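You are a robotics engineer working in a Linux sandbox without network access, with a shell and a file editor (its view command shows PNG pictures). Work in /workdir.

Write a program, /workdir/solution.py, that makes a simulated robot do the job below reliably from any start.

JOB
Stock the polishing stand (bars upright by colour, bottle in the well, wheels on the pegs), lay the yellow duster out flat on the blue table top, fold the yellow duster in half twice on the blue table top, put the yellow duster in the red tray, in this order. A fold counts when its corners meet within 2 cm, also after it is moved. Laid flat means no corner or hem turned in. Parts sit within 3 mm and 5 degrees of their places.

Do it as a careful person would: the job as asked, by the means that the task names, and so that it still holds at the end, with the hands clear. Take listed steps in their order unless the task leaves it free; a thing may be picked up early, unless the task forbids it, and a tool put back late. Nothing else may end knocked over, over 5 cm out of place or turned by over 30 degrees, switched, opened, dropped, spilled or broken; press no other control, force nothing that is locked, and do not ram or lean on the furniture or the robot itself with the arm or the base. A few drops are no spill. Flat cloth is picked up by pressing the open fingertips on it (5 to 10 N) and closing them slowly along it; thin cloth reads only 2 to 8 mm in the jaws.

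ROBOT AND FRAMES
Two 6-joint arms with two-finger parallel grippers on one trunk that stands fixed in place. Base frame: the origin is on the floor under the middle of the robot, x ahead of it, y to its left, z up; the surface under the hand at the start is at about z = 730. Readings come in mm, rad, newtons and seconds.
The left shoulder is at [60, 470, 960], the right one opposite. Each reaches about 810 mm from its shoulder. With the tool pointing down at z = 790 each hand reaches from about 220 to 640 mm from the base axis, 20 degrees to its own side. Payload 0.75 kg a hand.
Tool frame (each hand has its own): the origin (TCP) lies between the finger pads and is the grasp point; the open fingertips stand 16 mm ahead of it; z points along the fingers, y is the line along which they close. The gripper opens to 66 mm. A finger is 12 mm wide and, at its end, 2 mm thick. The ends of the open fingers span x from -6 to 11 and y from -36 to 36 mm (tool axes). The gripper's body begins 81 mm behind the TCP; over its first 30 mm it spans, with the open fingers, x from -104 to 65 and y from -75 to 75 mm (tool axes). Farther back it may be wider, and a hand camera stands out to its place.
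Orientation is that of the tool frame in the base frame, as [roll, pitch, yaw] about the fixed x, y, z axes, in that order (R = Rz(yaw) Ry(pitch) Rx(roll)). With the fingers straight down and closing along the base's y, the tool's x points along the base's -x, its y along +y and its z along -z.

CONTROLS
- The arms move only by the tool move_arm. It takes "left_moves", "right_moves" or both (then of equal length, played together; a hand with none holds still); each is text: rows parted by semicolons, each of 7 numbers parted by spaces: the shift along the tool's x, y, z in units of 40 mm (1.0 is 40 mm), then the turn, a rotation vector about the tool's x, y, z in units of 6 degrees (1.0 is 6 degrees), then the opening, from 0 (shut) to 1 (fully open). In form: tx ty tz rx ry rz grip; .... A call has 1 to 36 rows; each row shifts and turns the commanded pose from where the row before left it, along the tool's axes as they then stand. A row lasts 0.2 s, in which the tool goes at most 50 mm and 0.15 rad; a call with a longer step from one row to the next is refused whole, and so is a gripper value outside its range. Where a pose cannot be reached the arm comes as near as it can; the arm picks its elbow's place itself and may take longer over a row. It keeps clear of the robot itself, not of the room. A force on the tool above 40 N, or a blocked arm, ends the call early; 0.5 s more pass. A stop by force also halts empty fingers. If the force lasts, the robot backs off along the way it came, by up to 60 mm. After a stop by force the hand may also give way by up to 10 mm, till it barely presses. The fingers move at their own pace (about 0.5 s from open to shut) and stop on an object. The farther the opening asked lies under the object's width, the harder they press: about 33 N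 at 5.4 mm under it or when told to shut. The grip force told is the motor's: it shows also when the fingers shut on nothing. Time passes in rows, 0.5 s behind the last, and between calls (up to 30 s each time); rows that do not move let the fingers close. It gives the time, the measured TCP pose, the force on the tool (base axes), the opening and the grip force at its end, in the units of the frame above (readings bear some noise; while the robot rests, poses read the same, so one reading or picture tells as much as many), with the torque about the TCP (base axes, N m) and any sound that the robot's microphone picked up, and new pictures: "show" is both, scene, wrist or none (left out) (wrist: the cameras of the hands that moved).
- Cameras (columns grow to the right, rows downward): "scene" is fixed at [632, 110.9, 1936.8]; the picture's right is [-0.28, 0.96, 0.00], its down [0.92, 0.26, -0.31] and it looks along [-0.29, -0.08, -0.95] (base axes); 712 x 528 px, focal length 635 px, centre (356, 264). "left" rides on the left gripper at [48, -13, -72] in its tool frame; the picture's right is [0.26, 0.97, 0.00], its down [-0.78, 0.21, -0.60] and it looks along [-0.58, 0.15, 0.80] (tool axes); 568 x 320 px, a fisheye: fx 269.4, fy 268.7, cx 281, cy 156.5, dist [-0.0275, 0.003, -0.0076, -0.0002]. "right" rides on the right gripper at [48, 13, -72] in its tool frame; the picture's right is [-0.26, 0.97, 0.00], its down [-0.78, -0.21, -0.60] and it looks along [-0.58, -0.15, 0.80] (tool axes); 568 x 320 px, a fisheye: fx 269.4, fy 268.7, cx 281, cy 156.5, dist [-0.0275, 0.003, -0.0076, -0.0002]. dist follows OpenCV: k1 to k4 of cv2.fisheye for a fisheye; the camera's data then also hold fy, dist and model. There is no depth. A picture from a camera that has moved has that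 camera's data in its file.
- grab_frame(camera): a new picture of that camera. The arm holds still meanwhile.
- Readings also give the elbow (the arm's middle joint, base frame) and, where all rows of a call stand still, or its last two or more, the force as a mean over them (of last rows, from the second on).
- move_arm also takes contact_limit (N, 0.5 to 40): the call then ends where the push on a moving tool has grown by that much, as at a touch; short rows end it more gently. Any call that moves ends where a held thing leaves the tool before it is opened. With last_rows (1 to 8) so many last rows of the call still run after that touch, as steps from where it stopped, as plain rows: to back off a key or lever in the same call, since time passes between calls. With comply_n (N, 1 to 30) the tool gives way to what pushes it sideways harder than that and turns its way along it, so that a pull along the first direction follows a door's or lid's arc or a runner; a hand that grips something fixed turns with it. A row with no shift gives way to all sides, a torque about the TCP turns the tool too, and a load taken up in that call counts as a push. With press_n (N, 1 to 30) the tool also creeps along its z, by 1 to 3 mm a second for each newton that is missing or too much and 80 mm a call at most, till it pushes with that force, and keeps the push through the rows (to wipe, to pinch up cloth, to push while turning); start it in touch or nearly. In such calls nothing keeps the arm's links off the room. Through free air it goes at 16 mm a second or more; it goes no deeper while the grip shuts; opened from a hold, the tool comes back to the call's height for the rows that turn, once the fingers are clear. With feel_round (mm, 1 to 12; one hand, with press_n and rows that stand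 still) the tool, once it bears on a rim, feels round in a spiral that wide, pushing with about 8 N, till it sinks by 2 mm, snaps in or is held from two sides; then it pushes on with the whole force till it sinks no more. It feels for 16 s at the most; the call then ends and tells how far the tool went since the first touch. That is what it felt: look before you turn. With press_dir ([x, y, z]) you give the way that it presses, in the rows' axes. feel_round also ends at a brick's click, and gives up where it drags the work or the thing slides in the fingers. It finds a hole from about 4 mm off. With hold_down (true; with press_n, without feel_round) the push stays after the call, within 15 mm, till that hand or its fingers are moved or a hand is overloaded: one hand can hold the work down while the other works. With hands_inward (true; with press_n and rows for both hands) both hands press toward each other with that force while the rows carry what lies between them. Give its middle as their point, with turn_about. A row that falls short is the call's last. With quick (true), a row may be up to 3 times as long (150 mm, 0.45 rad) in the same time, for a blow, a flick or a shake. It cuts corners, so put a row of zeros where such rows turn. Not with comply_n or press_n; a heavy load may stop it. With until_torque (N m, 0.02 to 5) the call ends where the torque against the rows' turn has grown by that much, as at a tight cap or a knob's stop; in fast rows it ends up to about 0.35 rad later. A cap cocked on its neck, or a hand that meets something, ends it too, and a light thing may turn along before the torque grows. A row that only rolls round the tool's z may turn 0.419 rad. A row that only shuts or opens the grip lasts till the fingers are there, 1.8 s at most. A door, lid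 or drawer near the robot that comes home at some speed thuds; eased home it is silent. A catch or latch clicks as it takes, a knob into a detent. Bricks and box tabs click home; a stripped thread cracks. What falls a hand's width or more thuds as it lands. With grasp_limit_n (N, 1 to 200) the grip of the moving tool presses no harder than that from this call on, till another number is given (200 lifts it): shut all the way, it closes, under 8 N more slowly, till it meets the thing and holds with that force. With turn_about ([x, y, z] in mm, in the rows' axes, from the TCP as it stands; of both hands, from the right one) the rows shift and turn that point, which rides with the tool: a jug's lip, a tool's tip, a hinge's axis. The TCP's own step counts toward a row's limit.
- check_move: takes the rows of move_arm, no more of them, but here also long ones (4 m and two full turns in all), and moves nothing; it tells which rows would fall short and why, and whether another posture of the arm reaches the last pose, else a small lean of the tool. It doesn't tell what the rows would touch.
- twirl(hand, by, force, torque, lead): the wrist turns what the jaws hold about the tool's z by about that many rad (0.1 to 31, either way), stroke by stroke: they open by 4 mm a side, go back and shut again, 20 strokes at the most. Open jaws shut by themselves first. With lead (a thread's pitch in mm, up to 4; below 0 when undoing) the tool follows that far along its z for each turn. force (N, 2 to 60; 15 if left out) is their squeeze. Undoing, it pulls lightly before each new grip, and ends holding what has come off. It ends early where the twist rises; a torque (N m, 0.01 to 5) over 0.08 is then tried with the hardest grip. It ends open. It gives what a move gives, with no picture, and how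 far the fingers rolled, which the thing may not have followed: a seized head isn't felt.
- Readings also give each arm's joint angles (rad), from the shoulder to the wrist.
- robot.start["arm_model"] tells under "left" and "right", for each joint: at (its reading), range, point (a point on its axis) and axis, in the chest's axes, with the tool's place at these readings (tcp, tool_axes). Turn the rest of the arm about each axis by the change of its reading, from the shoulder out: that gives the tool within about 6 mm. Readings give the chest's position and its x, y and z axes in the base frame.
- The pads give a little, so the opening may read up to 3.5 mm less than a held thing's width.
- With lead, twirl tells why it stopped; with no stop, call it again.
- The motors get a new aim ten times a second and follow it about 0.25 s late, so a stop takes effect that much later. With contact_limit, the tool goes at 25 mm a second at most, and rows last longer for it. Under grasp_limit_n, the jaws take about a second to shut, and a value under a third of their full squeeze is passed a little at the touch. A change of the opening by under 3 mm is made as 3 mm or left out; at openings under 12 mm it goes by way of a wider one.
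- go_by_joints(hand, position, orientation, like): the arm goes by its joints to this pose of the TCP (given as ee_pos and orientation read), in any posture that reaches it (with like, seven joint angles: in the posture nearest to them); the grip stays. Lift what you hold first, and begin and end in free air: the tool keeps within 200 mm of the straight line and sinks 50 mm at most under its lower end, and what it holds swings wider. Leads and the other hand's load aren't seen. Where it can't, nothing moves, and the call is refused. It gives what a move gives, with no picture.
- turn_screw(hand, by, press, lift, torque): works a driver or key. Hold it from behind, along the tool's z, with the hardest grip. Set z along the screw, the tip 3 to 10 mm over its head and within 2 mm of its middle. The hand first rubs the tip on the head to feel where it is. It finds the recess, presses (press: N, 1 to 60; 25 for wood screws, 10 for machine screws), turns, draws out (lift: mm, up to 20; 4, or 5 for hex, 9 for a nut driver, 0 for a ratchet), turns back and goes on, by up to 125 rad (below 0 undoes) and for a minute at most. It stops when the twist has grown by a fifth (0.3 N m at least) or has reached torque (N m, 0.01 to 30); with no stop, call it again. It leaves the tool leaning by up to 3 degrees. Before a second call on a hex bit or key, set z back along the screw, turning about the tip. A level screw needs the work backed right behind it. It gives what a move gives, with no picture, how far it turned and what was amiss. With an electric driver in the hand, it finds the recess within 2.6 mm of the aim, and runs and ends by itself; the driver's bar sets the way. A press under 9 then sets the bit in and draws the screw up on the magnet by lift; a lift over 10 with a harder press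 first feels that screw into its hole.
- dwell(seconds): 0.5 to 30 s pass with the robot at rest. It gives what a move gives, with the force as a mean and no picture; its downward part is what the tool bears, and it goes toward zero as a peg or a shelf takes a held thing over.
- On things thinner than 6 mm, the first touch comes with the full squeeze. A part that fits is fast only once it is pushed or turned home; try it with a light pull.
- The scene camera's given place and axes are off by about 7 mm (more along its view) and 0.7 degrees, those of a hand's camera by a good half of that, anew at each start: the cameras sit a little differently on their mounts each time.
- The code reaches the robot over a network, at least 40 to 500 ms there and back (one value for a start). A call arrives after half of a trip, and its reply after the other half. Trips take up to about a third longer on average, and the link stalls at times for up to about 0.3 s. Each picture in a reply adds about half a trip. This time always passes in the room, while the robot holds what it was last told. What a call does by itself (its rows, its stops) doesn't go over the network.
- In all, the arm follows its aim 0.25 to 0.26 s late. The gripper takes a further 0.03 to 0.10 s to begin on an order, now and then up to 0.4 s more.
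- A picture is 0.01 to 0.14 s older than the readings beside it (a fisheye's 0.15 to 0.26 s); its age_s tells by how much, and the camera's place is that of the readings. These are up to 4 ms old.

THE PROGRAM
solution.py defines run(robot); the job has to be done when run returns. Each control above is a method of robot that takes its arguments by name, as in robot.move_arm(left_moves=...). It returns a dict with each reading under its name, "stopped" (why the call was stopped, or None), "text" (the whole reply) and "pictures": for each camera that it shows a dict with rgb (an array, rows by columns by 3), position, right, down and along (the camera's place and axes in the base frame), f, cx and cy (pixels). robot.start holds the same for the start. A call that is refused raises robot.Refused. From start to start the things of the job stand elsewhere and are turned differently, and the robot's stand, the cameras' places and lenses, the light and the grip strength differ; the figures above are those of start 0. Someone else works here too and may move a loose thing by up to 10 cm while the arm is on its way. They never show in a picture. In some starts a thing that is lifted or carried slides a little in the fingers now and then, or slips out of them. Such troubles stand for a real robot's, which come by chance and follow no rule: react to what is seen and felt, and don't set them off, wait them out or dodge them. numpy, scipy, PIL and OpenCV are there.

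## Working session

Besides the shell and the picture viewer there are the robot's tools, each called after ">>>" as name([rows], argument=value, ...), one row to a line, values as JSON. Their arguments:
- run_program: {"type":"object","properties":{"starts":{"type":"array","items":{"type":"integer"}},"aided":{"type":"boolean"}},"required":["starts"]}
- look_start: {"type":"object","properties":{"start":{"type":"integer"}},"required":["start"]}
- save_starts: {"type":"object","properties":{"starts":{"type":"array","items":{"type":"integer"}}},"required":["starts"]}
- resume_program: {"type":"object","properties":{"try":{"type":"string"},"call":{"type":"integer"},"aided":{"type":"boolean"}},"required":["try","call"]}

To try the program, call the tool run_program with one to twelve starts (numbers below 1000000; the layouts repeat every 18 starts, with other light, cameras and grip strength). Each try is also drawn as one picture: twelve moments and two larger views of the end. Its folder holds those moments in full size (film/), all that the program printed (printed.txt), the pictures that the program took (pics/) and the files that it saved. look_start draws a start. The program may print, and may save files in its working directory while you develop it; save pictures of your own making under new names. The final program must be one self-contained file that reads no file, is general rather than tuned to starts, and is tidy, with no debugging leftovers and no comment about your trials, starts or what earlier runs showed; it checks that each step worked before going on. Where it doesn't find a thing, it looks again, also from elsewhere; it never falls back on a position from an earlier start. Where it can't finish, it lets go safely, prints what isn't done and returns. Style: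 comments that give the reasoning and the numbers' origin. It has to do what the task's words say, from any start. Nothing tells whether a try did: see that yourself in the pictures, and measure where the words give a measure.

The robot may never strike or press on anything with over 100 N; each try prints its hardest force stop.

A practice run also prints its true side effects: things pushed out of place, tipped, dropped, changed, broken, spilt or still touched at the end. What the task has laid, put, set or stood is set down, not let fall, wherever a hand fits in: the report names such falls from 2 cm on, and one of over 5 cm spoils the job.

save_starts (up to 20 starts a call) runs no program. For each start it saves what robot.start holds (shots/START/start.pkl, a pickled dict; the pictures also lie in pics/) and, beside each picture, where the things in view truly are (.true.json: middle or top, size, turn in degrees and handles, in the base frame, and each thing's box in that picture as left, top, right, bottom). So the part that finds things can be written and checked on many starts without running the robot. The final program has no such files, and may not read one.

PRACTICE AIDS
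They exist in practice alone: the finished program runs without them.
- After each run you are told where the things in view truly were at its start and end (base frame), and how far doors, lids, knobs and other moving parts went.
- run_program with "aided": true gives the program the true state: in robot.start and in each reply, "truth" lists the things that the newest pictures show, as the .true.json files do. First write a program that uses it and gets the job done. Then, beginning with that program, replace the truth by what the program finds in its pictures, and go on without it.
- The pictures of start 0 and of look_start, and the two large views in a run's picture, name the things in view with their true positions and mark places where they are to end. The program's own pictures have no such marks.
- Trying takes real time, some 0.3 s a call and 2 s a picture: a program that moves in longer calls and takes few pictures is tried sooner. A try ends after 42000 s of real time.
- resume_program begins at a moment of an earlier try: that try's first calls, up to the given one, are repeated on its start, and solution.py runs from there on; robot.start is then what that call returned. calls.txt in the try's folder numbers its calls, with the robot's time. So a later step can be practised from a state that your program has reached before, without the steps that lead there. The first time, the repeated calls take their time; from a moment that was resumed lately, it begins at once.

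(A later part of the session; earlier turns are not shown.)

```bash
cd /workdir && cat src/30_world.py src/45_room.py; cat dev/debug.py dev/main_f1.py dev/exp.py b.sh; cat dev/resume.txt
```

```text
# ---------------------------------------------------------------- the fixed things and calibration

# The stand in its own frame (middle of the plate, on the table), measured in close pictures of it.
PLATE_HALF, PLATE_TOP, RACK_TOP, PEG_TOP = (62.0, 130.0), 8.0, 26.5, 38.0
STAND_BOX = (-62.0, 62.0, -130.0, 130.0, 0.0, RACK_TOP)
RACK = (11.3, 62.3, -70.5, 130.4)
POCKETS = [(36.7, 28.0 + 60.1 * k) for k in (-1, 0, 1)]
TAG_X, TAG_HALF = (13.7, 21.4), 17.0
WELL, WELL_RADIUS = (35.0, -100.0), 23.0
PEGS = [(-25.0, 85.2 * k) for k in (1, 0, -1)]
BAR_COLOURS = ("blue", "green", "brown")


def stand_edges():
    (x, y), z = PLATE_HALF, PLATE_TOP
    edges = [edge_line((-x, -y, z), (-x, y, z), (1, 0, 0), RED),
             edge_line((-x, -y, z), (10, -y, z), (0, 1, 0), RED),
             edge_line((-x, y, z), (5, y, z), (0, -1, 0), RED),
             edge_box(*RACK, RACK_TOP, RED, 1),
             edge_ring((*WELL, RACK_TOP - 0.6), WELL_RADIUS, RED, 1),
             edge_ring((WELL[0] - 0.2, WELL[1], RACK_TOP - 0.6), 16.8, RED, -1)]
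    for px, py in POCKETS:
        edges.append(edge_box(*TAG_X, py - TAG_HALF, py + TAG_HALF, RACK_TOP, (0.5, 0.2, 0.3), -1, 2.5))
        # The far wall's chamfer is bright, so that edge shows 1.6 mm short of the opening's.
        edges.append(edge_box(px - 12.6, px + 10.7, py - 19.0, py + 19.0, RACK_TOP, GREEN, -1))
    return np.vstack(edges)


def table_edges():
    """The near edge and both ends of the blue top; the far edge lies in the wall's shade."""
    x, y = TABLE_HALF - 0.7             # the rim is a little rounded
    return np.vstack([edge_line((-x, -y, 0), (-x, y, 0), (1, 0, 0), BLUISH, 10),
                      edge_line((-x, -y, 0), (x, -y, 0), (0, 1, 0), BLUE, 10),
                      edge_line((-x, y, 0), (x, y, 0), (0, -1, 0), BLUE, 10)])


def fingertip_edges(width):
    """The outline of both fingertips as the hand camera sees it, in the tool frame."""
    edges = []
    for side in (-1, 1):
        near, far = np.array([8.2, side * width / 2, TIP]), np.array([-1.4, side * width / 2, TIP])
        edges += [edge_line(near, far, (0, -side, 0), LIGHT, 0.8),
                  edge_line(near + (0, side * 0.5, 0), near + (1.4, side * 9.0, -14), (0, 0, 1), LIGHT, 1.2),
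                  edge_line(far, far + (-2.1, 0, -14), (0, -side, 0), LIGHT, 1.2)]
    return np.vstack(edges)


STAND_EDGES, TABLE_EDGES = stand_edges(), table_edges()


def finger_bodies(width):
    """Corner points of two convex bodies that hold the fingers, in the tool frame."""
    return [np.array([(x, side * (width / 2 + y), z) for z, xs, ys in
                      ((TIP, (-2, 9), (0, 2)), (-35, (-11, 16), (0, 36)), (-62, (-16, 24), (0, 46)))
                      for x in xs for y in ys]) for side in (-1, 1)]


def box_points(x0, x1, y0, y1, z0, z1):
    return np.array(list(itertools.product((x0, x1), (y0, y1), (z0, z1))), float)


def arm_bodies(arm):
    """Corner points of convex bodies that hold an arm, in the base frame."""
    elbow, wrist = arm.joints_at(arm.q)
    cube, pose = box_points(-55, 55, -55, 55, -55, 55), arm.pose
    return [np.vstack([cube + arm.shoulder, cube + elbow]), np.vstack([cube + elbow, cube + wrist]),
            pose(box_points(-115, 70, -80, 80, -200, -60)), *(pose(body) for body in finger_bodies(arm.width))]


class World(Mover):
    """The robot with what its cameras have learnt about its own errors and the fixed things.

    The joints' readings are off by a constant angle each, and every camera sits a little off its
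    given place. All of these are fitted together to the edges of the stand and of the table.
    """

    # How far each unknown may be expected to be off: a little over what the robot's description gives.
    SPREAD = {"scene": [6.0, 6.0, 12.0] + [0.7 * DEG] * 3, "stand": [50.0, 50.0, 0.2], "table": [50.0, 50.0, 0.2]}
    for hand in ("left", "right"):
        SPREAD[hand] = [0.7 * DEG] * 3 + [3 * DEG] * 3
        SPREAD[hand + " mount"] = [4.0, 4.0, 6.0] + [0.3 * DEG] * 3

    def __init__(self, robot):
        super().__init__(robot)
        self.errors = {name: np.zeros(len(spread)) for name, spread in self.SPREAD.items()}
        pictures = robot.start["pictures"]
        self.given = {"scene": given_pose(pictures["scene"])}
        for arm in self.arms:
            self.given[arm.name] = arm.read_pose.inv() * given_pose(pictures[arm.name])
        self.sightings, self.references = [], {}
        self.tag_votes = np.zeros((len(POCKETS), len(BAR_COLOURS)))

    def mount(self, arm, errors=None):
        """The hand camera in the tool frame."""
        error = (errors or self.errors)[arm.name + " mount"]
        return self.given[arm.name].moved(error[:3], error[3:])

    def camera_pose(self, arm, read_q, errors):
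        if arm is None:
            return self.given["scene"].moved(errors["scene"][:3], errors["scene"][3:])
        return arm.forward(read_q + errors[arm.name]) * self.mount(arm, errors)

    def thing_pose(self, name, errors=None):
        return on_table(*(self.given[name] + (errors or self.errors)[name]))

    @property
    def stand(self):
        return self.thing_pose("stand")

    @property
    def table(self):
        return self.thing_pose("table")

    def look(self, arm=None):
        """A new picture from an arm's camera, or from the scene camera."""
        name = arm.name if arm else "scene"
        picture = self.robot.grab_frame(camera=name)["pictures"][name]
        read_q = arm.read_q if arm else None
        view = View(picture, self.camera_pose(arm, read_q, self.errors))
        view.arm, view.read_q = arm, read_q
        if arm:
            rows, columns = np.indices(view.clear.shape)
            view.clear = np.hypot(columns - view.lens.centre[0], rows - view.lens.centre[1]) < 265   # the lens's rim
            for body in finger_bodies(arm.width):
                view.cover(arm.pose(body), 3)
        else:
            for body in arm_bodies(self.left) + arm_bodies(self.right):
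                view.cover(body, 0)
            view.cover(box_points(-240, PLATFORM_X, -590, 590, PLATFORM_Z - 60, PLATFORM_Z), 0)
        if name not in self.references:
            self.references[name] = view.table_chroma(self.over_table(view.spots(), -10))
        view.reference = self.references[name]
        return view

    def over_table(self, points, margin=0.0):
        """Which points lie over the blue top, widened by `margin`; till that is found, right ahead."""
        if "table" not in self.given:
            return (np.abs(points[..., :2] - (450, 100)) < (200, 400)).all(-1)
        return (np.abs(self.table.inv()(points)[..., :2]) < TABLE_HALF + margin).all(-1)

    def seen_from(self, view, thing, errors=None):
        """The camera's pose in a thing's frame."""
        errors = errors or self.errors
        if thing == "fingers":
            return self.mount(view.arm, errors)
        return self.thing_pose(thing, errors).inv() * self.camera_pose(view.arm, view.read_q, errors)

    def adjust(self, scale=0.6):
        """Fit all errors to all sightings."""
        names = list(self.SPREAD)
        spread = np.concatenate([self.SPREAD[name] for name in names])
        cuts = np.cumsum([len(self.SPREAD[name]) for name in names])[:-1]

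        def residuals(x):
            errors = dict(zip(names, np.split(x, cuts)))
            # Neighbouring samples share their errors, so each counts for less than its own 0.3 px.
            return np.concatenate([x / spread] + [
                softened(matches.misses(self.seen_from(matches.view, thing, errors)), scale) * 0.7
                for thing, matches in self.sightings])

        x = least_squares(residuals, np.concatenate([self.errors[name] for name in names]),
                          x_scale=spread, max_nfev=12).x
        self.errors = dict(zip(names, np.split(x, cuts)))
        for arm in self.arms:
            arm.offset = self.errors[arm.name]

    def sight_stand(self, view, search):
        """Match the stand's edges, from a camera whose direction may be `search` off. True if found."""
        guess = self.seen_from(view, "stand")
        steps = np.arange(-search, search + 1e-6, 0.8 * DEG) if search else [0.0]
        rolls = (-3 * DEG, 0.0, 3 * DEG) if search else [0.0]
        trials = [guess * Pose(R=rot(turn)) for turn in itertools.product(steps, steps, rolls)]
        trials.sort(key=lambda pose: -edge_score(view, pose, STAND_EDGES[::2]))
        fits = []
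        for trial in trials[:4]:
            x, hits, sought = fit_edges(view, STAND_EDGES, lambda x: trial.moved(x[:3], x[3:]),
                                        [10.0] * 3 + [0.05] * 3, (6, 4, 3, 2))
            fits.append((hits, sought, trial.moved(x[:3], x[3:])))
        hits, sought, pose = max(fits, key=lambda fit: fit[0])
        note("stand seen", view.arm.name, hits, sought)
        if hits < max(50, 0.5 * sought):
            return False
        self.sightings.append(("stand", Matches(view, pose, STAND_EDGES, 2)))
        for k, (_, y) in enumerate(POCKETS):
            pixels = view.project([(np.mean(TAG_X), y + dy, RACK_TOP) for dy in range(-12, 13, 4)], pose)
            columns, rows = np.rint(pixels[view.shows(pixels)]).astype(int).T
            self.tag_votes[k] += [view.painted(colour)[rows, columns].sum() for colour in BAR_COLOURS]
        return True

    def sight_fingers(self, views):
        """Match the fingertips' outline, which ties the camera's mount to the jaws.

        In the mean of several pictures the dark fingers stay sharp and all else blurs to grey.
        """
        arm = views[0].arm
        mean = View(dict(views[0].picture, rgb=np.mean([view.rgb for view in views], 0)), views[0].pose)
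        mean.arm = arm
        edges, guess = fingertip_edges(arm.width), self.given[arm.name]
        trials = [guess.moved(shift) for shift in itertools.product(range(-10, 11), range(-8, 9), range(-12, 13, 4))]
        trial = max(trials, key=lambda pose: edge_score(mean, pose, edges[::2]))
        x, hits, sought = fit_edges(mean, edges, trial.moved, [3.0] * 3, (6, 4, 3, 2))
        note("fingers seen", arm.name, hits, sought, trial.moved(x).p - guess.p)
        if hits > 0.5 * sought:
            self.sightings += 2 * [("fingers", Matches(mean, trial.moved(x), edges, 2))]

    def sight_table(self, view, reach):
        matches = Matches(view, self.seen_from(view, "table"), TABLE_EDGES, reach)
        self.sightings.append(("table", matches))

    def park(self, *arms):
        """Beside the shoulders the hands hide nothing of the table from above."""
        paths = {}
        for arm in arms or self.arms:
            outward = np.sign(arm.shoulder[1])
            goal = Pose(arm.shoulder + (215, outward * 170, 10), hand_turn(outward * 20 * DEG))
            if norm(arm.pose.p - goal.p) > 40:
                paths[arm] = arm.swing(goal)
        if paths:
            self.play(paths)

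    def find_table_and_stand(self, view):
        """First places of both in the scene camera's picture. True if they are found."""
        def best_of(edges, trials, blur):
            return max(trials, key=lambda t: edge_score(view, on_table(*t).inv() * view.pose, edges, blur))

        blue = blobs((norm(view.chroma - view.reference) < 0.09) & view.clear, 5000)
        if not blue:
            return False
        spots = view.lift(mask_pixels(grown(blue[0], -2)), 0)[:, :2]
        middle = np.percentile(spots, (1, 99), axis=0).mean(0)
        trials = itertools.product(middle[0] + np.arange(-60, 61, 10), middle[1] + np.arange(-100, 101, 10),
                                   np.arange(-8, 9, 2) * DEG)
        self.given["table"] = np.array(best_of(TABLE_EDGES[::2], trials, 3.0))

        grey = blobs(grown(grown(view.painted("grey") & self.over_table(view.spots(), -15), -2), 2), 1500)
        if not grey:
            return False
        middle = np.median(view.lift(mask_pixels(grey[0]), 12), 0)
        trials = itertools.product(middle[0] + np.arange(-18, 19, 6), middle[1] + np.arange(-18, 19, 6),
                                   np.arange(-180, 180, 4) * DEG)
        self.given["stand"] = np.array(best_of(STAND_EDGES[::3], trials, 2.0))
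        for reach in (6, 4, 2, 2):
            self.sightings = [("stand", Matches(view, self.seen_from(view, "stand"), STAND_EDGES, reach))]
            self.sight_table(view, 2 * reach)
            self.adjust(reach / 4)
        matches = self.sightings[0][1]
        note("scene stand", matches.hits(self.seen_from(view, "stand")), matches.sought, self.stand.p, self.table.p)
        return matches.hits(self.seen_from(view, "stand")) > 0.45 * matches.sought

    def viewpoint(self, arm, target, yaw, lean, lowest=150.0):
        """The nearest pose in reach whose camera has `target` in the free part of its picture."""
        R = hand_turn(yaw, lean)
        sight = R @ unit(np.array([-0.4, -0.08 * np.sign(self.given[arm.name].p[1]), 0.92]))
        for distance in range(150, 560, 20):
            pose = Pose(target - distance * sight - R @ self.given[arm.name].p, R)
            if (pose.p[2] > TABLE_Z + lowest and arm.room(pose) > 0.03 and pose.p[0] > PLATFORM_X + 60
                    and pose.p[0] < self.table.p[0] + TABLE_HALF[0] - 150):
                return pose
        return None

    def calibrate(self):
        self.park()
        if not any(self.find_table_and_stand(self.look()) for _ in range(3)):
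            raise Failed("the stand and the table were not found")
        # Views of the stand that differ in heading and lean separate the joints' errors;
        # views along the table's edges carry the fit into the rest of the left arm's work space.
        plans = {self.right: [(0, 0), (50, 10), (-45, 0), (80, 25), (10, -20), (25, 30)],
                 self.left: [(-55, 20), (-85, 30), (-30, 35), (-110, 20), (-65, 40)]}
        for arm, turns in plans.items():
            views, seen = [], 0
            for yaw, lean in turns:
                pose = self.viewpoint(arm, self.stand.p, yaw * DEG, lean * DEG)
                if pose is None or seen == 4:
                    continue
                self.play({arm: arm.swing(pose)})
                views.append(self.look(arm))
                if self.sight_stand(views[-1], 2.4 * DEG if seen else 8.8 * DEG):
                    seen += 1
                    self.adjust()
            if not seen:
                raise Failed("the %s hand's camera did not find the stand" % arm.name)
            for spot, yaw in (((-170, -50), -130), ((-150, 330), 70)) if arm is self.left else (((-170, -250), 120),):
                pose = self.viewpoint(arm, self.table((*spot, 0)), yaw * DEG, 0.0)
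                if pose is not None:
                    self.play({arm: arm.swing(pose)})
                    views.append(self.look(arm))
            self.park(arm)
            self.sight_fingers(views)
            earlier = list(self.sightings)
            for reach in (8, 4, 2):
                self.sightings = list(earlier)
                for view in views:
                    self.sight_table(view, reach)
                self.adjust(max(0.6, reach / 4))


def note(*words):
    pass


cloth_truth = checkpoint = note
# ---------------------------------------------------------------- keeping the hand clear

TIP_X = 3.4                             # the middle of the fingertips along the tool's x
FLIGHT = 105.0                          # over the table; the tallest thing, the bottle in its well, is 86


def spaced(*ranges):
    return np.array(list(itertools.product(*(np.linspace(a, b, int((b - a) / 14) + 2) if b > a else [a]
                                             for a, b in ranges))))


# The gripper's body as described, and a box round the camera.
HAND_BODY = np.vstack([spaced((-104, 65), (-75, 75), (-81, -81)), spaced((30, 72), (-34, 34), (-61, -61)),
                       spaced((72, 72), (-34, 34), (-110, -75)), spaced((65, 65), (-75, 75), (-125, -95)),
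                       spaced((-104, -104), (-40, 40), (-125, -95)), spaced((45, 45), (-40, 40), (-200, -140))])


def hand_points(width):
    """Points on the hand in the tool frame. The fingers widen and thicken from their tips on."""
    fingers = [(x, side * (width / 2 + out), TIP - up) for up in range(0, 76, 6) for side in (-1, 1)
               for x in (-1.4 - 0.19 * up, 8.2 + 0.15 * up) for out in (0.0, 2 + 0.6 * up)]
    return np.vstack([fingers, HAND_BODY])


class Columns:
    """Obstacles as upright columns: (pose, half sizes, rounding, top over the table) each."""

    def __init__(self, columns):
        self.middles = np.array([pose.p[:2] for pose, *_ in columns])
        self.turns = np.exp(-1j * np.array([pose.yaw for pose, *_ in columns]))
        self.halves, self.radii, self.tops = (np.array([column[k] for column in columns], float) for k in (1, 2, 3))

    def clearance(self, points):
        local = ((points[:, None, :2] - self.middles) @ (1, 1j)) * self.turns
        dx, dy = np.abs(local.real) - self.halves[:, 0], np.abs(local.imag) - self.halves[:, 1]
        aside = np.hypot(dx.clip(0), dy.clip(0)) + np.maximum(dx, dy).clip(None, 0) - self.radii
        over = points[:, 2:] - TABLE_Z - self.tops
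        return (np.hypot(aside.clip(0), over.clip(0)) + np.maximum(aside, over).clip(None, 0)).min()


class Pilot(Finder):
    """Moves the hands between the things."""

    def obstacles(self, but=None):
        stand = self.stand
        columns = [(on_table(PLATFORM_X - 500, 0), (500, 590), 0, PLATFORM_Z - TABLE_Z),
                   (self.table * Pose((TABLE_HALF[0] + 470, 0, 0)), (500, 2000), 0, 2000),    # the wall's rails
                   (stand * Pose((np.mean(RACK[:2]), np.mean(RACK[2:]), 0)),
                    (np.ptp(RACK[:2]) / 2, np.ptp(RACK[2:]) / 2), 0, RACK_TOP),
                   (stand * Pose((*WELL, 0)), (0, 0), WELL_RADIUS, RACK_TOP)]
        columns += [(stand * Pose((*peg, 0)), (0, 0), 5, PEG_TOP) for peg in PEGS]
        columns += [(self.tray * Pose(R=rot_z(k * np.pi / 2)) * Pose((TRAY_HALF - 3, 0, 0)), (3, TRAY_HALF), 0, TRAY_RIM)
                    for k in range(4)]
        for part in self.loose + self.seated:
            if part is but:
                continue
            top = part.points[:, 2].max() - TABLE_Z
            if part.upright and part.kind != "bar":
                columns.append((part.pose, (0, 0), SHAPES[part.kind][:, 0].max(), top))
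            else:
                (x, y), size, angle = cv2.minAreaRect(part.points[:, :2].astype(np.float32))
                columns.append((on_table(x, y, angle * DEG), np.divide(size, 2), 0, top))
        return Columns(columns)

    def fly(self, arm, goal, load=np.zeros((0, 3)), opening=None, but=None):
        """Swing to a goal, by the lowest arc that keeps the hand and its load (tool frame) clear."""
        columns, here = self.obstacles(but), arm.pose
        points = np.vstack([hand_points(max(arm.width, opening or 0)), load])
        enough = min(15.0, columns.clearance(here(points)) - 3, columns.clearance(goal(points)) - 3)
        ways = []
        for height in (0, FLIGHT + 10, FLIGHT + 50, FLIGHT + 100):
            a, b = (pose.raised(max(0.0, TABLE_Z + height - pose(points)[:, 2].min())) for pose in (here, goal))
            path = (line(here, a) if a.p[2] > here.p[2] else []) + arm.swing(b, a)
            path += line(b, goal) if b.p[2] > goal.p[2] else []
            ways.append((min(columns.clearance(pose(points)) for pose in path), path))
            if ways[-1][0] > enough:
                break
        return self.play({arm: max(ways, key=lambda way: way[0])[1]}, None if opening is None else {arm: opening})
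import pickle, time, traceback
np.set_printoptions(suppress=True, precision=1, linewidth=220)
_OUT = open('out.txt', 'w')
_STATE = {'n': 0, 't': 0, 'log': [], 'w0': time.time()}
def note(*words):
    print('[%d %.0fs %.0fw]' % (_STATE['n'], _STATE['t'], time.time() - _STATE['w0']), *[('%.2f' % w if isinstance(w, float) else w) for w in words], file=_OUT, flush=True)
class Spy:
    def __init__(s, robot): s.r = robot; s.start = robot.start; s.Refused = robot.Refused; s.truth = robot.start.get('truth')
    def __getattr__(s, name):
        def call(**k):
            r = getattr(s.r, name)(**k); _STATE['n'] += 1; _STATE['t'] = r.get('time', _STATE['t'])
            if r.get('truth'): s.truth = r['truth']
            s.last = r
            if r.get('stopped'): note('STOP', r['stopped'][:70])
            ex = [l for l in r['text'].split('\n') if not l.startswith(('time', 'left_', 'right_', 'chest', 'left joints', 'right joints', 'taken', 'stopped'))]
            if ex: note('TEXT', ' / '.join(ex)[:200])
            return r
        return call
_look = World.look
def _spy_look(self, arm=None):
    v = _look(self, arm)
    d = dict(rgb=v.rgb.astype(np.uint8), lens=v.lens.__dict__, p=v.pose.p, R=v.pose.R, clear=np.packbits(v.clear), ref=v.reference, name=arm.name if arm else 'scene',
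             truth=getattr(self.robot, 'truth', None), hands={a.name: (a.pose.p, a.pose.R, a.width) for a in self.arms}, given={k: self.given[k] + self.errors[k] for k in ('stand', 'table') if k in self.given})
    pickle.dump(d, open('v%03d.pkl' % _STATE['n'], 'wb'))
    v.number = _STATE['n']
    return v
World.look = _spy_look
def save_world(w, f='world.pkl'):
    pickle.dump(dict(errors=w.errors, given={k: (v.p, v.R) if isinstance(v, Pose) else v for k, v in w.given.items()}, refs=w.references), open(f, 'wb'))
class _P(pickle.Pickler):
    def persistent_id(s, o):
        if isinstance(o, Pose): return ('Pose', o.p, o.R)
        if isinstance(o, Part): return ('Part', o.colour, o.pose.p, o.pose.R)
        if isinstance(o, Arm): return ('Arm', o.name)
        if isinstance(o, (View, Matches, Spy)): return ('none',)
        return None
def checkpoint(w, tag=''):
    note('CHECKPOINT', tag)
    d = {k: v for k, v in w.__dict__.items() if k not in ('robot', 'sightings', 'left', 'right', 'arms')}
    _P(open('ck%03d.pkl' % _STATE['n'], 'wb')).dump(dict(w=d, arms={a.name: a.__dict__ for a in w.arms}, n=_STATE['n'], truth=w.robot.truth))
def restore(cls, robot, path):
    w = cls.__new__(cls); w.robot = Spy(robot); w.left = Arm.__new__(Arm); w.right = Arm.__new__(Arm); w.arms = (w.left, w.right); w.sightings = []
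    class U(pickle.Unpickler):
        def persistent_load(s, i): return Pose(i[1], i[2]) if i[0] == 'Pose' else getattr(w, i[1]) if i[0] == 'Arm' else Part(i[1], Pose(i[2], i[3])) if i[0] == 'Part' else None
    d = U(open(path, 'rb')).load(); w.__dict__.update(d['w'])
    for k, v in d['arms'].items(): getattr(w, k).__dict__.update(v)
    _STATE['n'] = d['n']
    if not w.robot.truth: w.robot.truth = d['truth']
    return w
def resumed(robot):
    """The checkpoint, of those named in dev/resume.txt, that fits the state in which this run begins."""
    if robot.start['time'] < 0.5: return None
    class U(pickle.Unpickler):
        def persistent_load(s, i): return i
    def miss(path):
        d = U(open(path, 'rb')).load()
        return sum(norm(d['arms'][n]['read_pose'][1] - robot.start[n + '_ee_pos']) for n in ('left', 'right'))
    paths = ['/workdir/runs/' + l.strip() for l in open('/workdir/dev/resume.txt') if l.strip()]
    best = min(paths, key=miss); note('resumed', best, miss(best))
    return best
def true(w, name): return [t for t in (w.robot.truth or []) if t['name'] == name]
def cloth_truth(w, tag=''):
    if tag in ('tent', 'sheet', 'laid') or tag.endswith('!'): w.look()
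    t = true(w, 'yellow duster')
    if not t: note(tag, 'no cloth truth'); return None
    c = np.array(t[0]['own_corners']); c[:, 2] -= 730
    note(tag, 'CLOTH', c.astype(int).tolist(), 'sides', np.round(norm(c - np.roll(c, -1, 0))).astype(int).tolist(), 'top', t[0]['top_z'] - 730, 'open', t[0].get('lies_open'))
    return c
def run(robot):
    path = resumed(robot)
    w = restore(Folder, robot, path) if path else Folder(Spy(robot))
    try:
        if not path:
            w.calibrate(); w.stock(); note('STOCKED'); checkpoint(w)
        note('bed', w.bed)
        cloth = w.spread(9); note('FLAT')
        for step in (w.fold_across, w.fold_along, w.into_tray):
            step(cloth); w.release()
            cloth, c = report(w, step.__name__); note('GAPS', gaps(c), cloth.frame())
            if step != w.into_tray:
                m, ahead, size = cloth.frame()
                for sy in (1, -1): peek(w, w.left, m + size[0] / 2 * ahead + sy * size[1] / 2 * left_of(ahead), -30, 0)
                w.park()
    except Exception:
        note(traceback.format_exc())
def lay(w, arms, y, apart, x0, x1, L, headings=None, speed=18, z1=8):
    """hands hang at x0, sweep, end at x1"""
    d = np.sign(x1 - x0); run = abs(x1 - x0); sweep = run - L + 25
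    st = [(8, L + 12), (sweep, L - 35), (sweep + 0.62 * (run - sweep), 0.5 * L), (run - 18, 25), (run, z1)]
    w.carry({arm: [at((x0 + d * s, y + side * apart / 2), h) for s, h in st] for arm, side in arms}, speed=speed, headings=headings)
def iron(w, outs, span=36):
    for arm, out in outs.items():
        w.press(arm, 3, tips(arm)[2] - TABLE_Z - 3)
        here = arm.pose; widths = np.array([13., 20, 27, 34, 40])
        w.play({arm: [here.moved(np.r_[out * k / 2, 0]) for k in widths]}, {arm: widths}, pressing=True, press_n=3, press_dir=list(arm.aim_R.T @ -UP))
        w.go(arm, hovering(arm.pose, FLIGHT), speed=15)
def report(w, tag):
    cloth = w.duster(); c = cloth_truth(w, tag); r = cloth.rectangle()
    note('RECT', np.round(r).tolist(), sides_of(r), cloth.shortfall(r), cloth.area ** .5); checkpoint(w)
    return cloth, c
def near_pair(c):
    k = min(range(4), key=lambda k: c[k, 0] + c[k - 1, 0]); a, b = c[k, :2], c[k - 1, :2]
    a, b = (a, b) if a[1] > b[1] else (b, a); u = unit(a - b); n = np.array([u[1], -u[0]])
    return (a, unit(n - u)), (b, unit(n + u))
def gaps(c):
    return {(i, j): round(norm((c[i] - c[j])[:2])) for i in range(4) for j in range(i) if norm(c[i] - c[j]) < 90}
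def quad(cloth):
    """near-right, near-left, far-left, far-right"""
    r = cloth.rectangle(); pts = [k.point for k in cloth.corners()]
    out = []
    for p in r:
        q = min(pts, key=lambda q: norm(q - p)) if pts else p
        out.append(q if norm(q - p) < 15 else p)
    m = r.mean(0)
    return np.array(sorted(out, key=lambda p: np.arctan2(*(p - m)[::-1]) % (2 * np.pi)))[[2, 1, 0, 3]]
def peek(w, arm, spot, yaw, lean=0., lowest=90):
    pose = w.viewpoint(arm, at(spot, 0), yaw * DEG, lean * DEG, lowest)
    if pose: w.fly(arm, pose, opening=66); return w.look(arm)
#!/bin/sh
cat dev/exp.py dev/$1.py > /tmp/main.py && python3 build.py /tmp/main.py
013_start0/ck199.pkl
013_start1/ck179.pkl
013_start3/ck207.pkl
013_start7/ck196.pkl
016_start0/ck229.pkl
019_start4/ck218.pkl
020_start4/ck240.pkl
021_start4/ck274.pkl
021_start4/ck260.pkl
```

```bash
cd /workdir && cat dev/sv.py; python3 dev/sv.py 9 2.2 "030:tag=SPREAD"; ls runs | tail -20
```

```text
"""python3 dev/sv.py cols res run:num,num|all|tag=a,b ... : top-view crops (scene), true corners marked; tags come from out.txt"""
import sys,re,os; sys.path.insert(0,'/workdir/dev')
from off import *
def topview(v,res=1.2,h=2,marks=True):
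    tx,ty=v.d['given']['table'][:2]
    xs=np.arange(190,620,res); ys=np.arange(ty-210,ty+250,res)+float(os.environ.get("DY",0))
    P=np.stack([*np.meshgrid(xs,ys,indexing='ij'),np.full((len(xs),len(ys)),730.+h)],-1)
    px=v.project(P).astype(np.float32)
    im=cv2.remap(v.rgb.astype(np.uint8),px[...,0],px[...,1],cv2.INTER_CUBIC)
    if marks:
        for t in v.truth or []:
            if t['name']=='yellow duster':
                for k,c in enumerate(t['own_corners']):
                    q=v.lift(v.project(np.array(c)),h); u=(int((q[1]-ys[0])/res),int((q[0]-xs[0])/res))
                    cv2.circle(im,u,2,(255,0,255),-1); cv2.putText(im,'%d:%d'%(k,c[2]-730),(u[0]+4,u[1]-3),0,.35,(255,0,255),1)
    return im
if __name__=='__main__':
    ims=[];labels=[]
    for a in sys.argv[3:]:
        run,nums=a.split(':')
        for d in sorted(glob.glob('/workdir/runs/%s'%run) or glob.glob('/workdir/runs/%s*'%run)):
            if nums.startswith('tag='):
                ns=[int(l[1:].split()[0]) for l in open(d+'/out.txt') if re.search(r'\] (%s)\S* CLOTH'%nums[4:].replace(',','|'),l)]
                have=[int(f[-7:-4]) for f in glob.glob(d+'/v*.pkl')]
                fs=[d+'/v%03d.pkl'%max(h for h in have if h<=n) for n in ns]
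            else: fs=sorted(glob.glob(d+'/v*.pkl')) if nums=='all' else [d+'/v%03d.pkl'%int(n) for n in nums.split(',')]
            for f in fs:
                v=load(f); labels.append(d.split('start')[-1]+' '+f[-7:-4]); res=float(sys.argv[2])
                ims.append(topview(v,res) if v.name=='scene' else cv2.resize(img(v),None,fx=460/res/568,fy=460/res/568,interpolation=cv2.INTER_AREA))
    show(ims,int(sys.argv[1]),1,labels)
023_start4
024_start4
025_start4
026_start4
027_start4
028_start4
029_start0
029_start12
029_start2
029_start3
029_start7
029_start8
030_start0
030_start1
030_start10
030_start12
030_start2
030_start3
030_start7
030_start8
```

View /workdir/v/a.png

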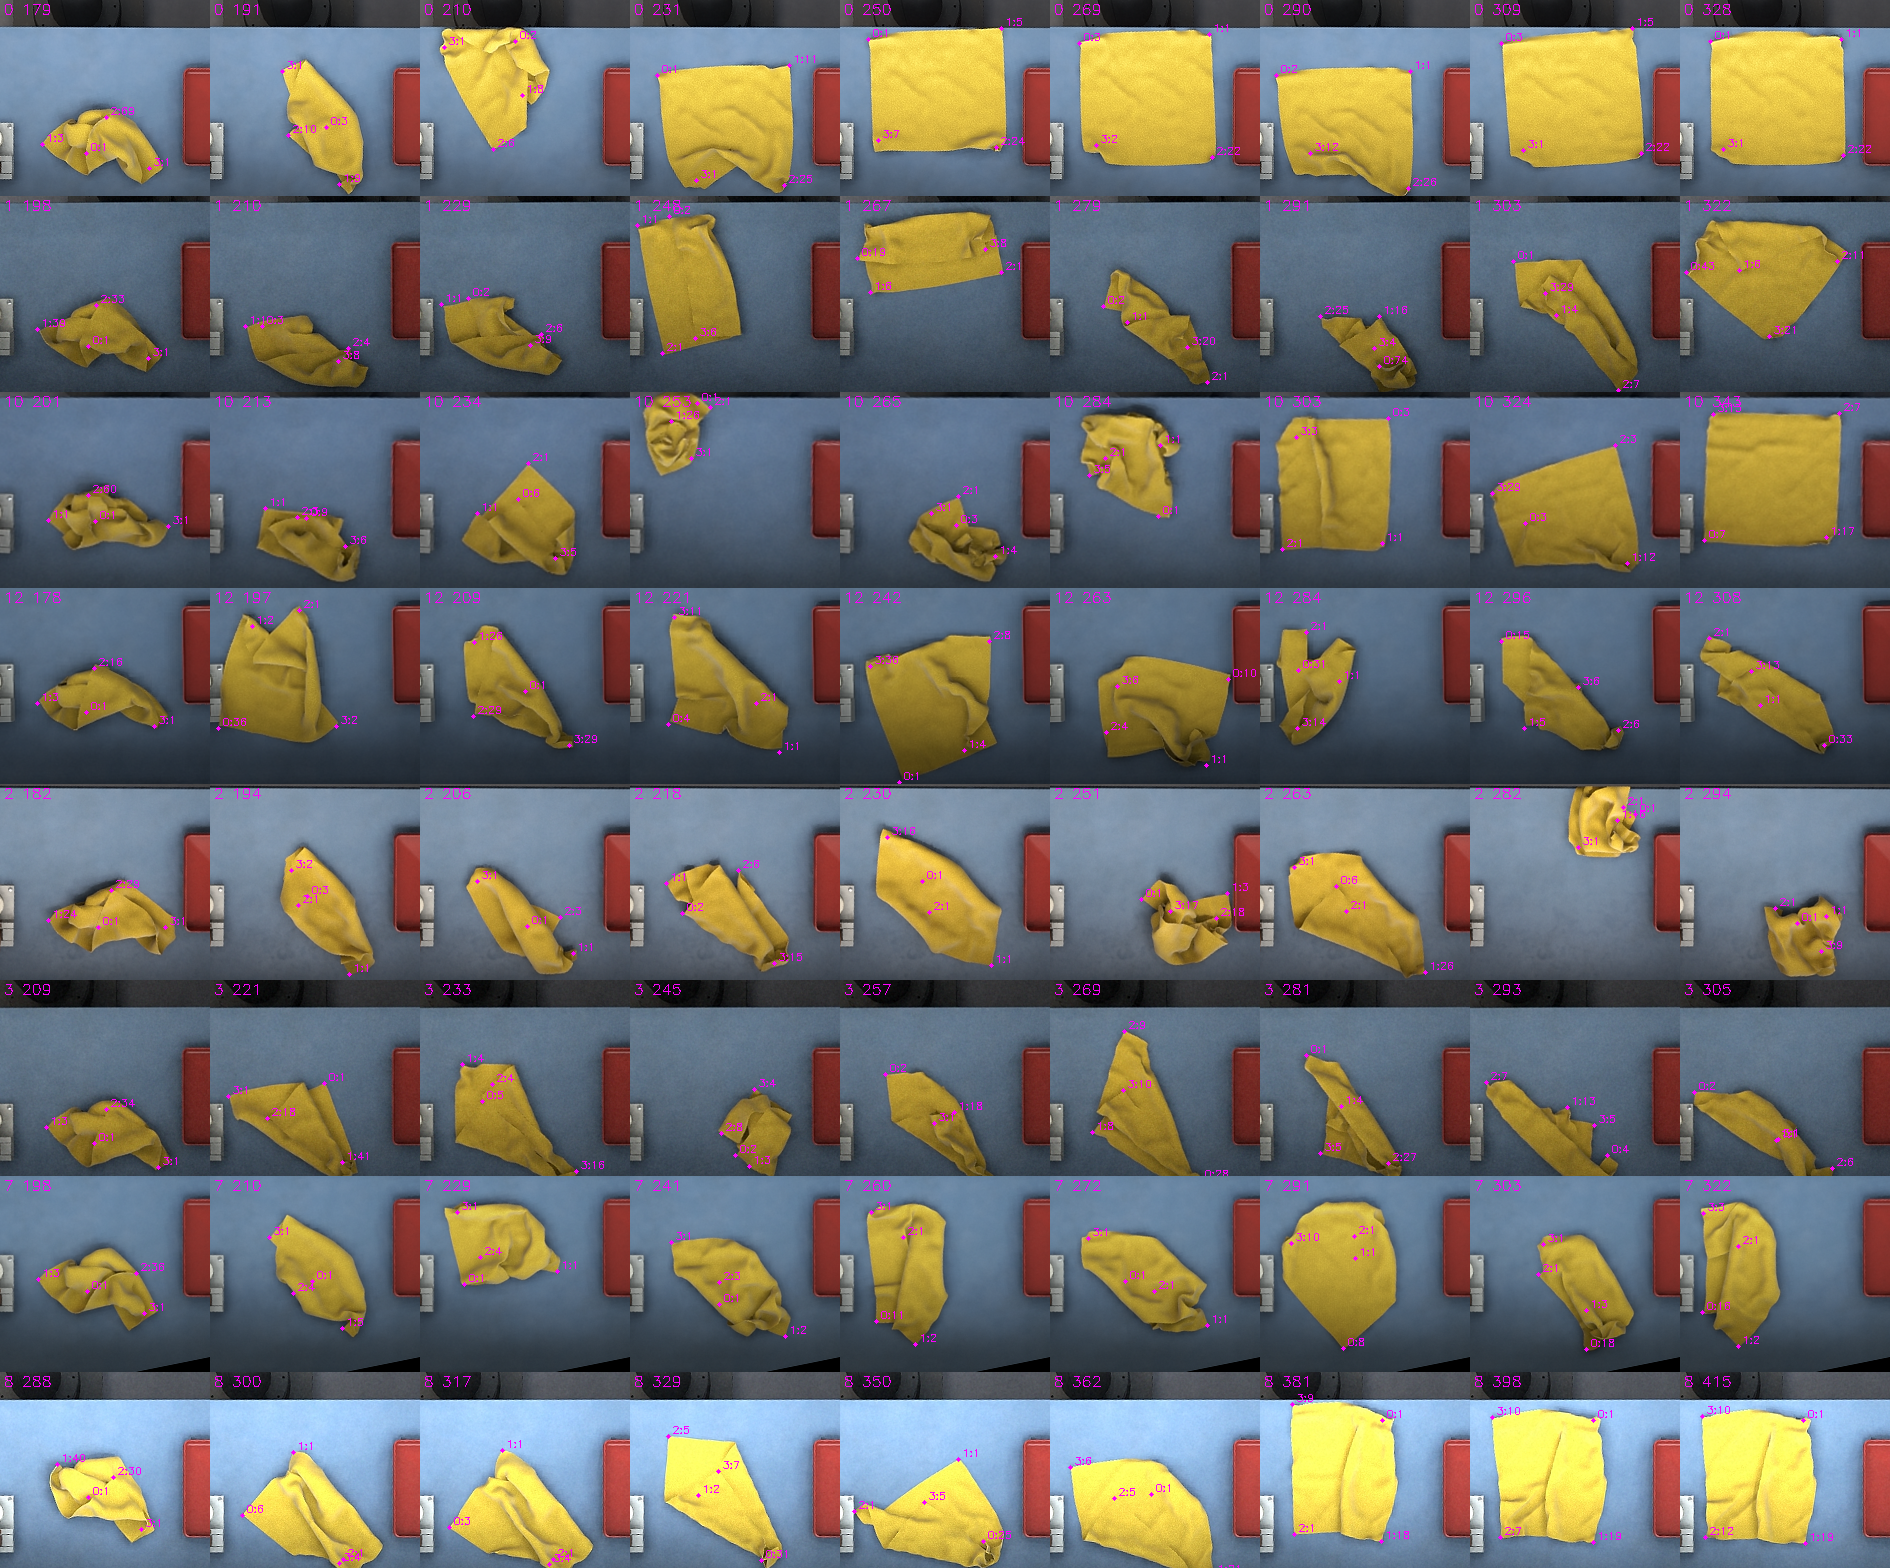

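```bash
cd /workdir && grep -h "hung!" runs/030_start*/out.txt | cut -c1-170 | head -40; python3 - <<'E'
import pickle,numpy as np
s=pickle.load(open('shots/0/start.pkl','rb'))
m=s['arm_model']['right']
for k,v in m.items(): print(k,np.round(v,3).tolist())
E
cat dev/off.py dev/raw.py dev/dry.py
```

```text
[186 390s 425w] hung! CLOTH [[280, -113, 162], [256, -155, 382], [258, -185, 142], [263, -58, 47]] sides [225, 242, 159, 129] top 404.00 open 0.15
[205 420s 468w] hung! CLOTH [[191, -197, 148], [209, -248, 114], [258, -144, 309], [229, -170, 374]] sides [64, 226, 76, 231] top 414.00 open 0.11
[274 650s 1077w] hung! CLOTH [[224, -231, 86], [177, -206, 150], [245, -189, 408], [264, -154, 331]] sides [83, 267, 87, 260] top 408.00 open 0.10
[286 693s 1212w] hung! CLOTH [[250, -196, 433], [211, -168, 212], [296, -203, 107], [295, -153, 174]] sides [226, 140, 84, 266] top 433.00 open 0.10
[298 737s 1337w] hung! CLOTH [[288, -146, 16], [262, -176, 161], [223, -189, 404], [211, -217, 143]] sides [150, 246, 263, 165] top 407.00 open 0.11
[208 427s 450w] hung! CLOTH [[240, -148, 184], [313, -162, 79], [265, -146, 156], [230, -130, 360]] sides [129, 92, 208, 177] top 414.00 open 0.16
[260 589s 879w] hung! CLOTH [[268, -132, 188], [229, -94, 306], [258, -124, 162], [301, -117, 106]] sides [130, 150, 71, 90] top 397.00 open 0.15
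[204 382s 516w] hung! CLOTH [[211, -217, 155], [276, -231, 67], [324, -227, 182], [257, -182, 395]] sides [110, 125, 228, 247] top 422.00 open 0.14
[216 420s 604w] hung! CLOTH [[214, -203, 135], [259, -194, 412], [262, -91, 160], [277, -206, 19]] sides [281, 272, 183, 132] top 412.00 open 0.15
[291 642s 1157w] hung! CLOTH [[213, -174, 35], [297, -246, 191], [246, -172, 379], [255, -196, 131]] sides [191, 208, 249, 107] top 405.00 open 0.12
[303 682s 1268w] hung! CLOTH [[248, -176, 379], [256, -138, 125], [271, -175, 4], [219, -223, 137]] sides [257, 127, 151, 248] top 392.00 open 0.12
[315 721s 1379w] hung! CLOTH [[213, -237, 30], [222, -155, 183], [244, -177, 378], [232, -222, 133]] sides [174, 197, 249, 106] top 404.00 open 0.09
[189 375s 418w] hung! CLOTH [[258, -75, 163], [256, -130, 379], [234, -139, 163], [268, -64, 78]] sides [223, 217, 118, 86] top 409.00 open 0.15
[201 418s 524w] hung! CLOTH [[287, -124, 197], [262, -80, 357], [278, -66, 221], [216, -130, 115]] sides [168, 138, 138, 109] top 412.00 open 0.14
[213 463s 646w] hung! CLOTH [[262, -194, 180], [317, -110, 53], [204, -108, 150], [254, -95, 396]] sides [162, 149, 251, 238] top 412.00 open 0.15
[225 504s 739w] hung! CLOTH [[326, -102, 127], [255, -104, 411], [236, -129, 151], [233, -49, 39]] sides [293, 262, 138, 139] top 411.00 open 0.17
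[258 606s 1032w] hung! CLOTH [[178, -86, 160], [241, -91, 370], [256, -47, 131], [340, -101, 50]] sides [219, 243, 129, 196] top 397.00 open 0.15
[289 708s 1334w] hung! CLOTH [[237, -97, 242], [256, -27, 209], [231, -123, 178], [298, -74, 262]] sides [80, 104, 118, 68] top 398.00 open 0.13
[301 754s 1494w] hung! CLOTH [[303, -84, 86], [318, -49, 214], [245, -93, 353], [231, -115, 191]] sides [134, 163, 164, 131] top 415.00 open 0.11
[216 454s 475w] hung! CLOTH [[217, 16, 147], [251, 17, 395], [287, -41, 183], [321, -28, 44]] sides [250, 223, 144, 153] top 413.00 open 0.15
[228 496s 569w] hung! CLOTH [[234, -18, 150], [316, 53, 39], [221, 9, 127], [255, 23, 390]] sides [155, 137, 266, 244] top 403.00 open 0.17
[240 534s 650w] hung! CLOTH [[258, -11, 332], [264, -26, 243], [285, 1, 215], [276, 119, 139]] sides [90, 44, 141, 233] top 411.00 open 0.13
[252 571s 745w] hung! CLOTH [[302, -9, 62], [205, 74, 247], [267, 18, 389], [354, 6, 142]] sides [225, 165, 262, 97] top 414.00 open 0.10
[264 617s 853w] hung! CLOTH [[259, 28, 393], [276, -98, 151], [294, 92, 24], [226, 29, 135]] sides [273, 229, 145, 260] top 403.00 open 0.12
[276 658s 964w] hung! CLOTH [[265, 62, 34], [230, 21, 155], [260, 29, 388], [223, -2, 157]] sides [132, 235, 236, 145] top 400.00 open 0.10
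[288 698s 1100w] hung! CLOTH [[248, 36, 379], [207, -17, 144], [317, -47, 42], [198, -15, 177]] sides [244, 153, 183, 214] top 403.00 open 0.10
[300 739s 1220w] hung! CLOTH [[329, 2, 51], [322, 26, 181], [246, 36, 392], [304, 52, 172]] sides [132, 224, 228, 133] top 409.00 open 0.09
[312 781s 1355w] hung! CLOTH [[254, 35, 396], [265, 34, 137], [303, -58, 36], [254, 11, 174]] sides [259, 142, 162, 223] top 405.00 open 0.10
[205 400s 426w] hung! CLOTH [[257, -142, 158], [241, -155, 376], [234, -174, 137], [259, -83, 44]] sides [219, 240, 132, 128] top 396.00 open 0.16
[236 495s 709w] hung! CLOTH [[227, -183, 161], [278, -134, 351], [282, -144, 164], [205, -116, 57]] sides [203, 187, 135, 126] top 396.00 open 0.15
[267 601s 959w] hung! CLOTH [[284, -145, 134], [287, -131, 387], [273, -136, 144], [211, -150, 34]] sides [253, 243, 127, 124] top 391.00 open 0.15
[298 703s 1238w] hung! CLOTH [[258, -193, 301], [243, -167, 251], [296, -118, 86], [261, -162, 121]] sides [58, 180, 66, 183] top 403.00 open 0.14
[295 526s 573w] hung! CLOTH [[315, -70, 117], [244, -29, 88], [303, -20, 270], [294, -33, 305]] sides [87, 192, 38, 193] top 407.00 open 0.13
[324 609s 745w] hung! CLOTH [[271, -47, 401], [269, -54, 152], [289, -21, 10], [210, -105, 157]] sides [249, 147, 187, 258] top 410.00 open 0.15
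[357 707s 993w] hung! CLOTH [[208, 7, 147], [257, -40, 380], [226, -41, 167], [304, -66, 39]] sides [243, 215, 152, 162] top 407.00 open 0.18
at [1.055, 0.262, 0.0, 1.163, 0.002, 1.732, 1.049]
range [[-3.054, 3.054], [-1.815, 1.222], [0.0, 0.0], [0.035, 3.107], [-3.054, 3.054], [-1.833, 2.199], [-3.054, 3.054]]
point [[60.0, -470.0, -48.1], [60.0, -470.0, 0.0], [60.0, -470.0, 0.0], [126.7, -352.5, 274.4], [224.4, -180.4, 303.5], [273.3, -94.3, 318.0], [272.3, -95.7, 213.3]]
axis [[0.0, 0.0, 1.0], [-0.87, 0.494, 0.0], [0.0, 0.0, 0.0], [-0.87, 0.494, 0.0], [0.488, 0.86, 0.146], [-0.87, 0.494, 0.002], [-0.009, -0.013, -1.0]]
from lib import *
import lib,pickle,glob,sys
sys.path.insert(0,'/workdir')
from mont import mont
np.set_printoptions(suppress=True,precision=1,linewidth=220)
def load(f):
    d=pickle.load(open(f,'rb'));L=d['lens']
    pic=dict(rgb=d['rgb'],f=L['focal'][0],fy=L['focal'][1],cx=L['centre'][0],cy=L['centre'][1],dist=L['dist'])
    v=View(pic,Pose(d['p'],d['R']));v.clear=np.unpackbits(d['clear'])[:v.clear.size].reshape(v.clear.shape)>0;v.reference=d['ref'];v.d=d;v.name=d['name'];v.truth=d['truth']
    v.hands={k:Pose(p,R) for k,(p,R,w) in d['hands'].items()}
    return v
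def img(v,s=1): return cv2.resize(v.rgb.astype(np.uint8),None,fx=s,fy=s,interpolation=cv2.INTER_CUBIC)
def dots(im,px,s=1,c=(255,0,255),r=1):
    for u in np.atleast_2d(px):
        if abs(u).max()<5000: cv2.circle(im,tuple(((u+.5)*s-.5).round().astype(int).tolist()),r,c,-1)
    return im
def show(ims,cols=2,s=1,labels=None,out='/workdir/v/a.png'): mont(ims,cols,s,out,labels)
"""python3 dev/raw.py cols scale run:nums : raw pictures (scene cropped round the cloth)"""
import sys; sys.path.insert(0,'/workdir/dev')
from off import *
ims=[];labels=[]
for a in sys.argv[3:]:
    run,nums=a.split(':'); d=glob.glob('/workdir/runs/%s*'%run)[0]
    fs=sorted(glob.glob(d+'/v*.pkl')) if nums=='all' else [d+'/v%03d.pkl'%int(n) for n in nums.split(',')]
    for f in fs:
        v=load(f); labels.append(run+' '+f[-7:-4]); im=img(v)
        for t in v.truth or []:
            if t['name']=='yellow duster':
                for k,c in enumerate(t['own_corners']):
                    u=v.project(np.array(c)); dots(im,u,r=2); cv2.putText(im,str(k),(int(u[0])+4,int(u[1])-3),0,.4,(255,0,255),1)
        if v.name=='scene':
            tx,ty=v.d['given']['table'][:2]; u=v.project(np.array([380,ty,800.])).astype(int)
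            x0=int(np.clip(u[0]-190,0,712-380)); y0=int(np.clip(u[1]-107,0,528-214)); im=cv2.resize(im[y0:y0+214,x0:x0+380],(568,320),interpolation=cv2.INTER_CUBIC)
        ims.append(im)
show(ims,int(sys.argv[1]),float(sys.argv[2]),labels)
"""dry run helpers: restore a checkpoint with a fake robot that follows paths exactly"""
from off import *
import types
def restore(path):
    w=Folder.__new__(Folder); w.left=Arm.__new__(Arm); w.right=Arm.__new__(Arm); w.arms=(w.left,w.right); w.sightings=[]
    class U(pickle.Unpickler):
        def persistent_load(s,i): return Pose(i[1],i[2]) if i[0]=='Pose' else getattr(w,i[1]) if i[0]=='Arm' else Part(i[1],Pose(i[2],i[3])) if i[0]=='Part' else None
    d=U(open(path,'rb')).load(); w.__dict__.update(d['w'])
    for k,v in d['arms'].items(): getattr(w,k).__dict__.update(v)
    w.truth=d['truth']; w.log=[]
    def play(paths,openings=None,pressing=False,**o):
        for arm,path in paths.items():
            qs=np.array([arm.q]+[arm.solve(p) for p in path]); jump=np.abs(np.diff(qs,axis=0)).max()
            if jump>0.5: print('   JUMP',arm.name,jump.round(2))
            arm.read_q=arm.solve(path[-1])-arm.offset
            if openings and arm in openings: arm.width=arm.opening=max(2.5,np.atleast_1d(openings[arm])[-1])
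        w.log.append(paths)
    def still(openings,rows=1,**o):
        for arm,v in openings.items(): arm.width=arm.opening=max(2.5,np.atleast_1d(v)[-1])
    w.play=play; w.hold_still=still; w.press=lambda arm,f,way: play({arm:[arm.pose.raised(-9)]})
    return w
def note(*a):
    if a[0] not in ('pressed','pinched') or (a[0]=='pressed' and VERB): print('  ',*[('%.2f'%x if isinstance(x,float) else x) for x in a])
VERB=False
lib.note=note
import traceback; lib.traceback=tracebackTraceback (most recent call last):
  File "<stdin>", line 4, in <module>
    return _wrapfunc(a, 'round', decimals=decimals, out=out)
    return _wrapit(obj, method, *args, **kwds)
    result = getattr(arr, method)(*args, **kwds)
numpy._core._exceptions._UFuncOutputCastingError: Cannot cast ufunc 'multiply' output from dtype('float64') to dtype('bool') with casting rule 'same_kind'
```

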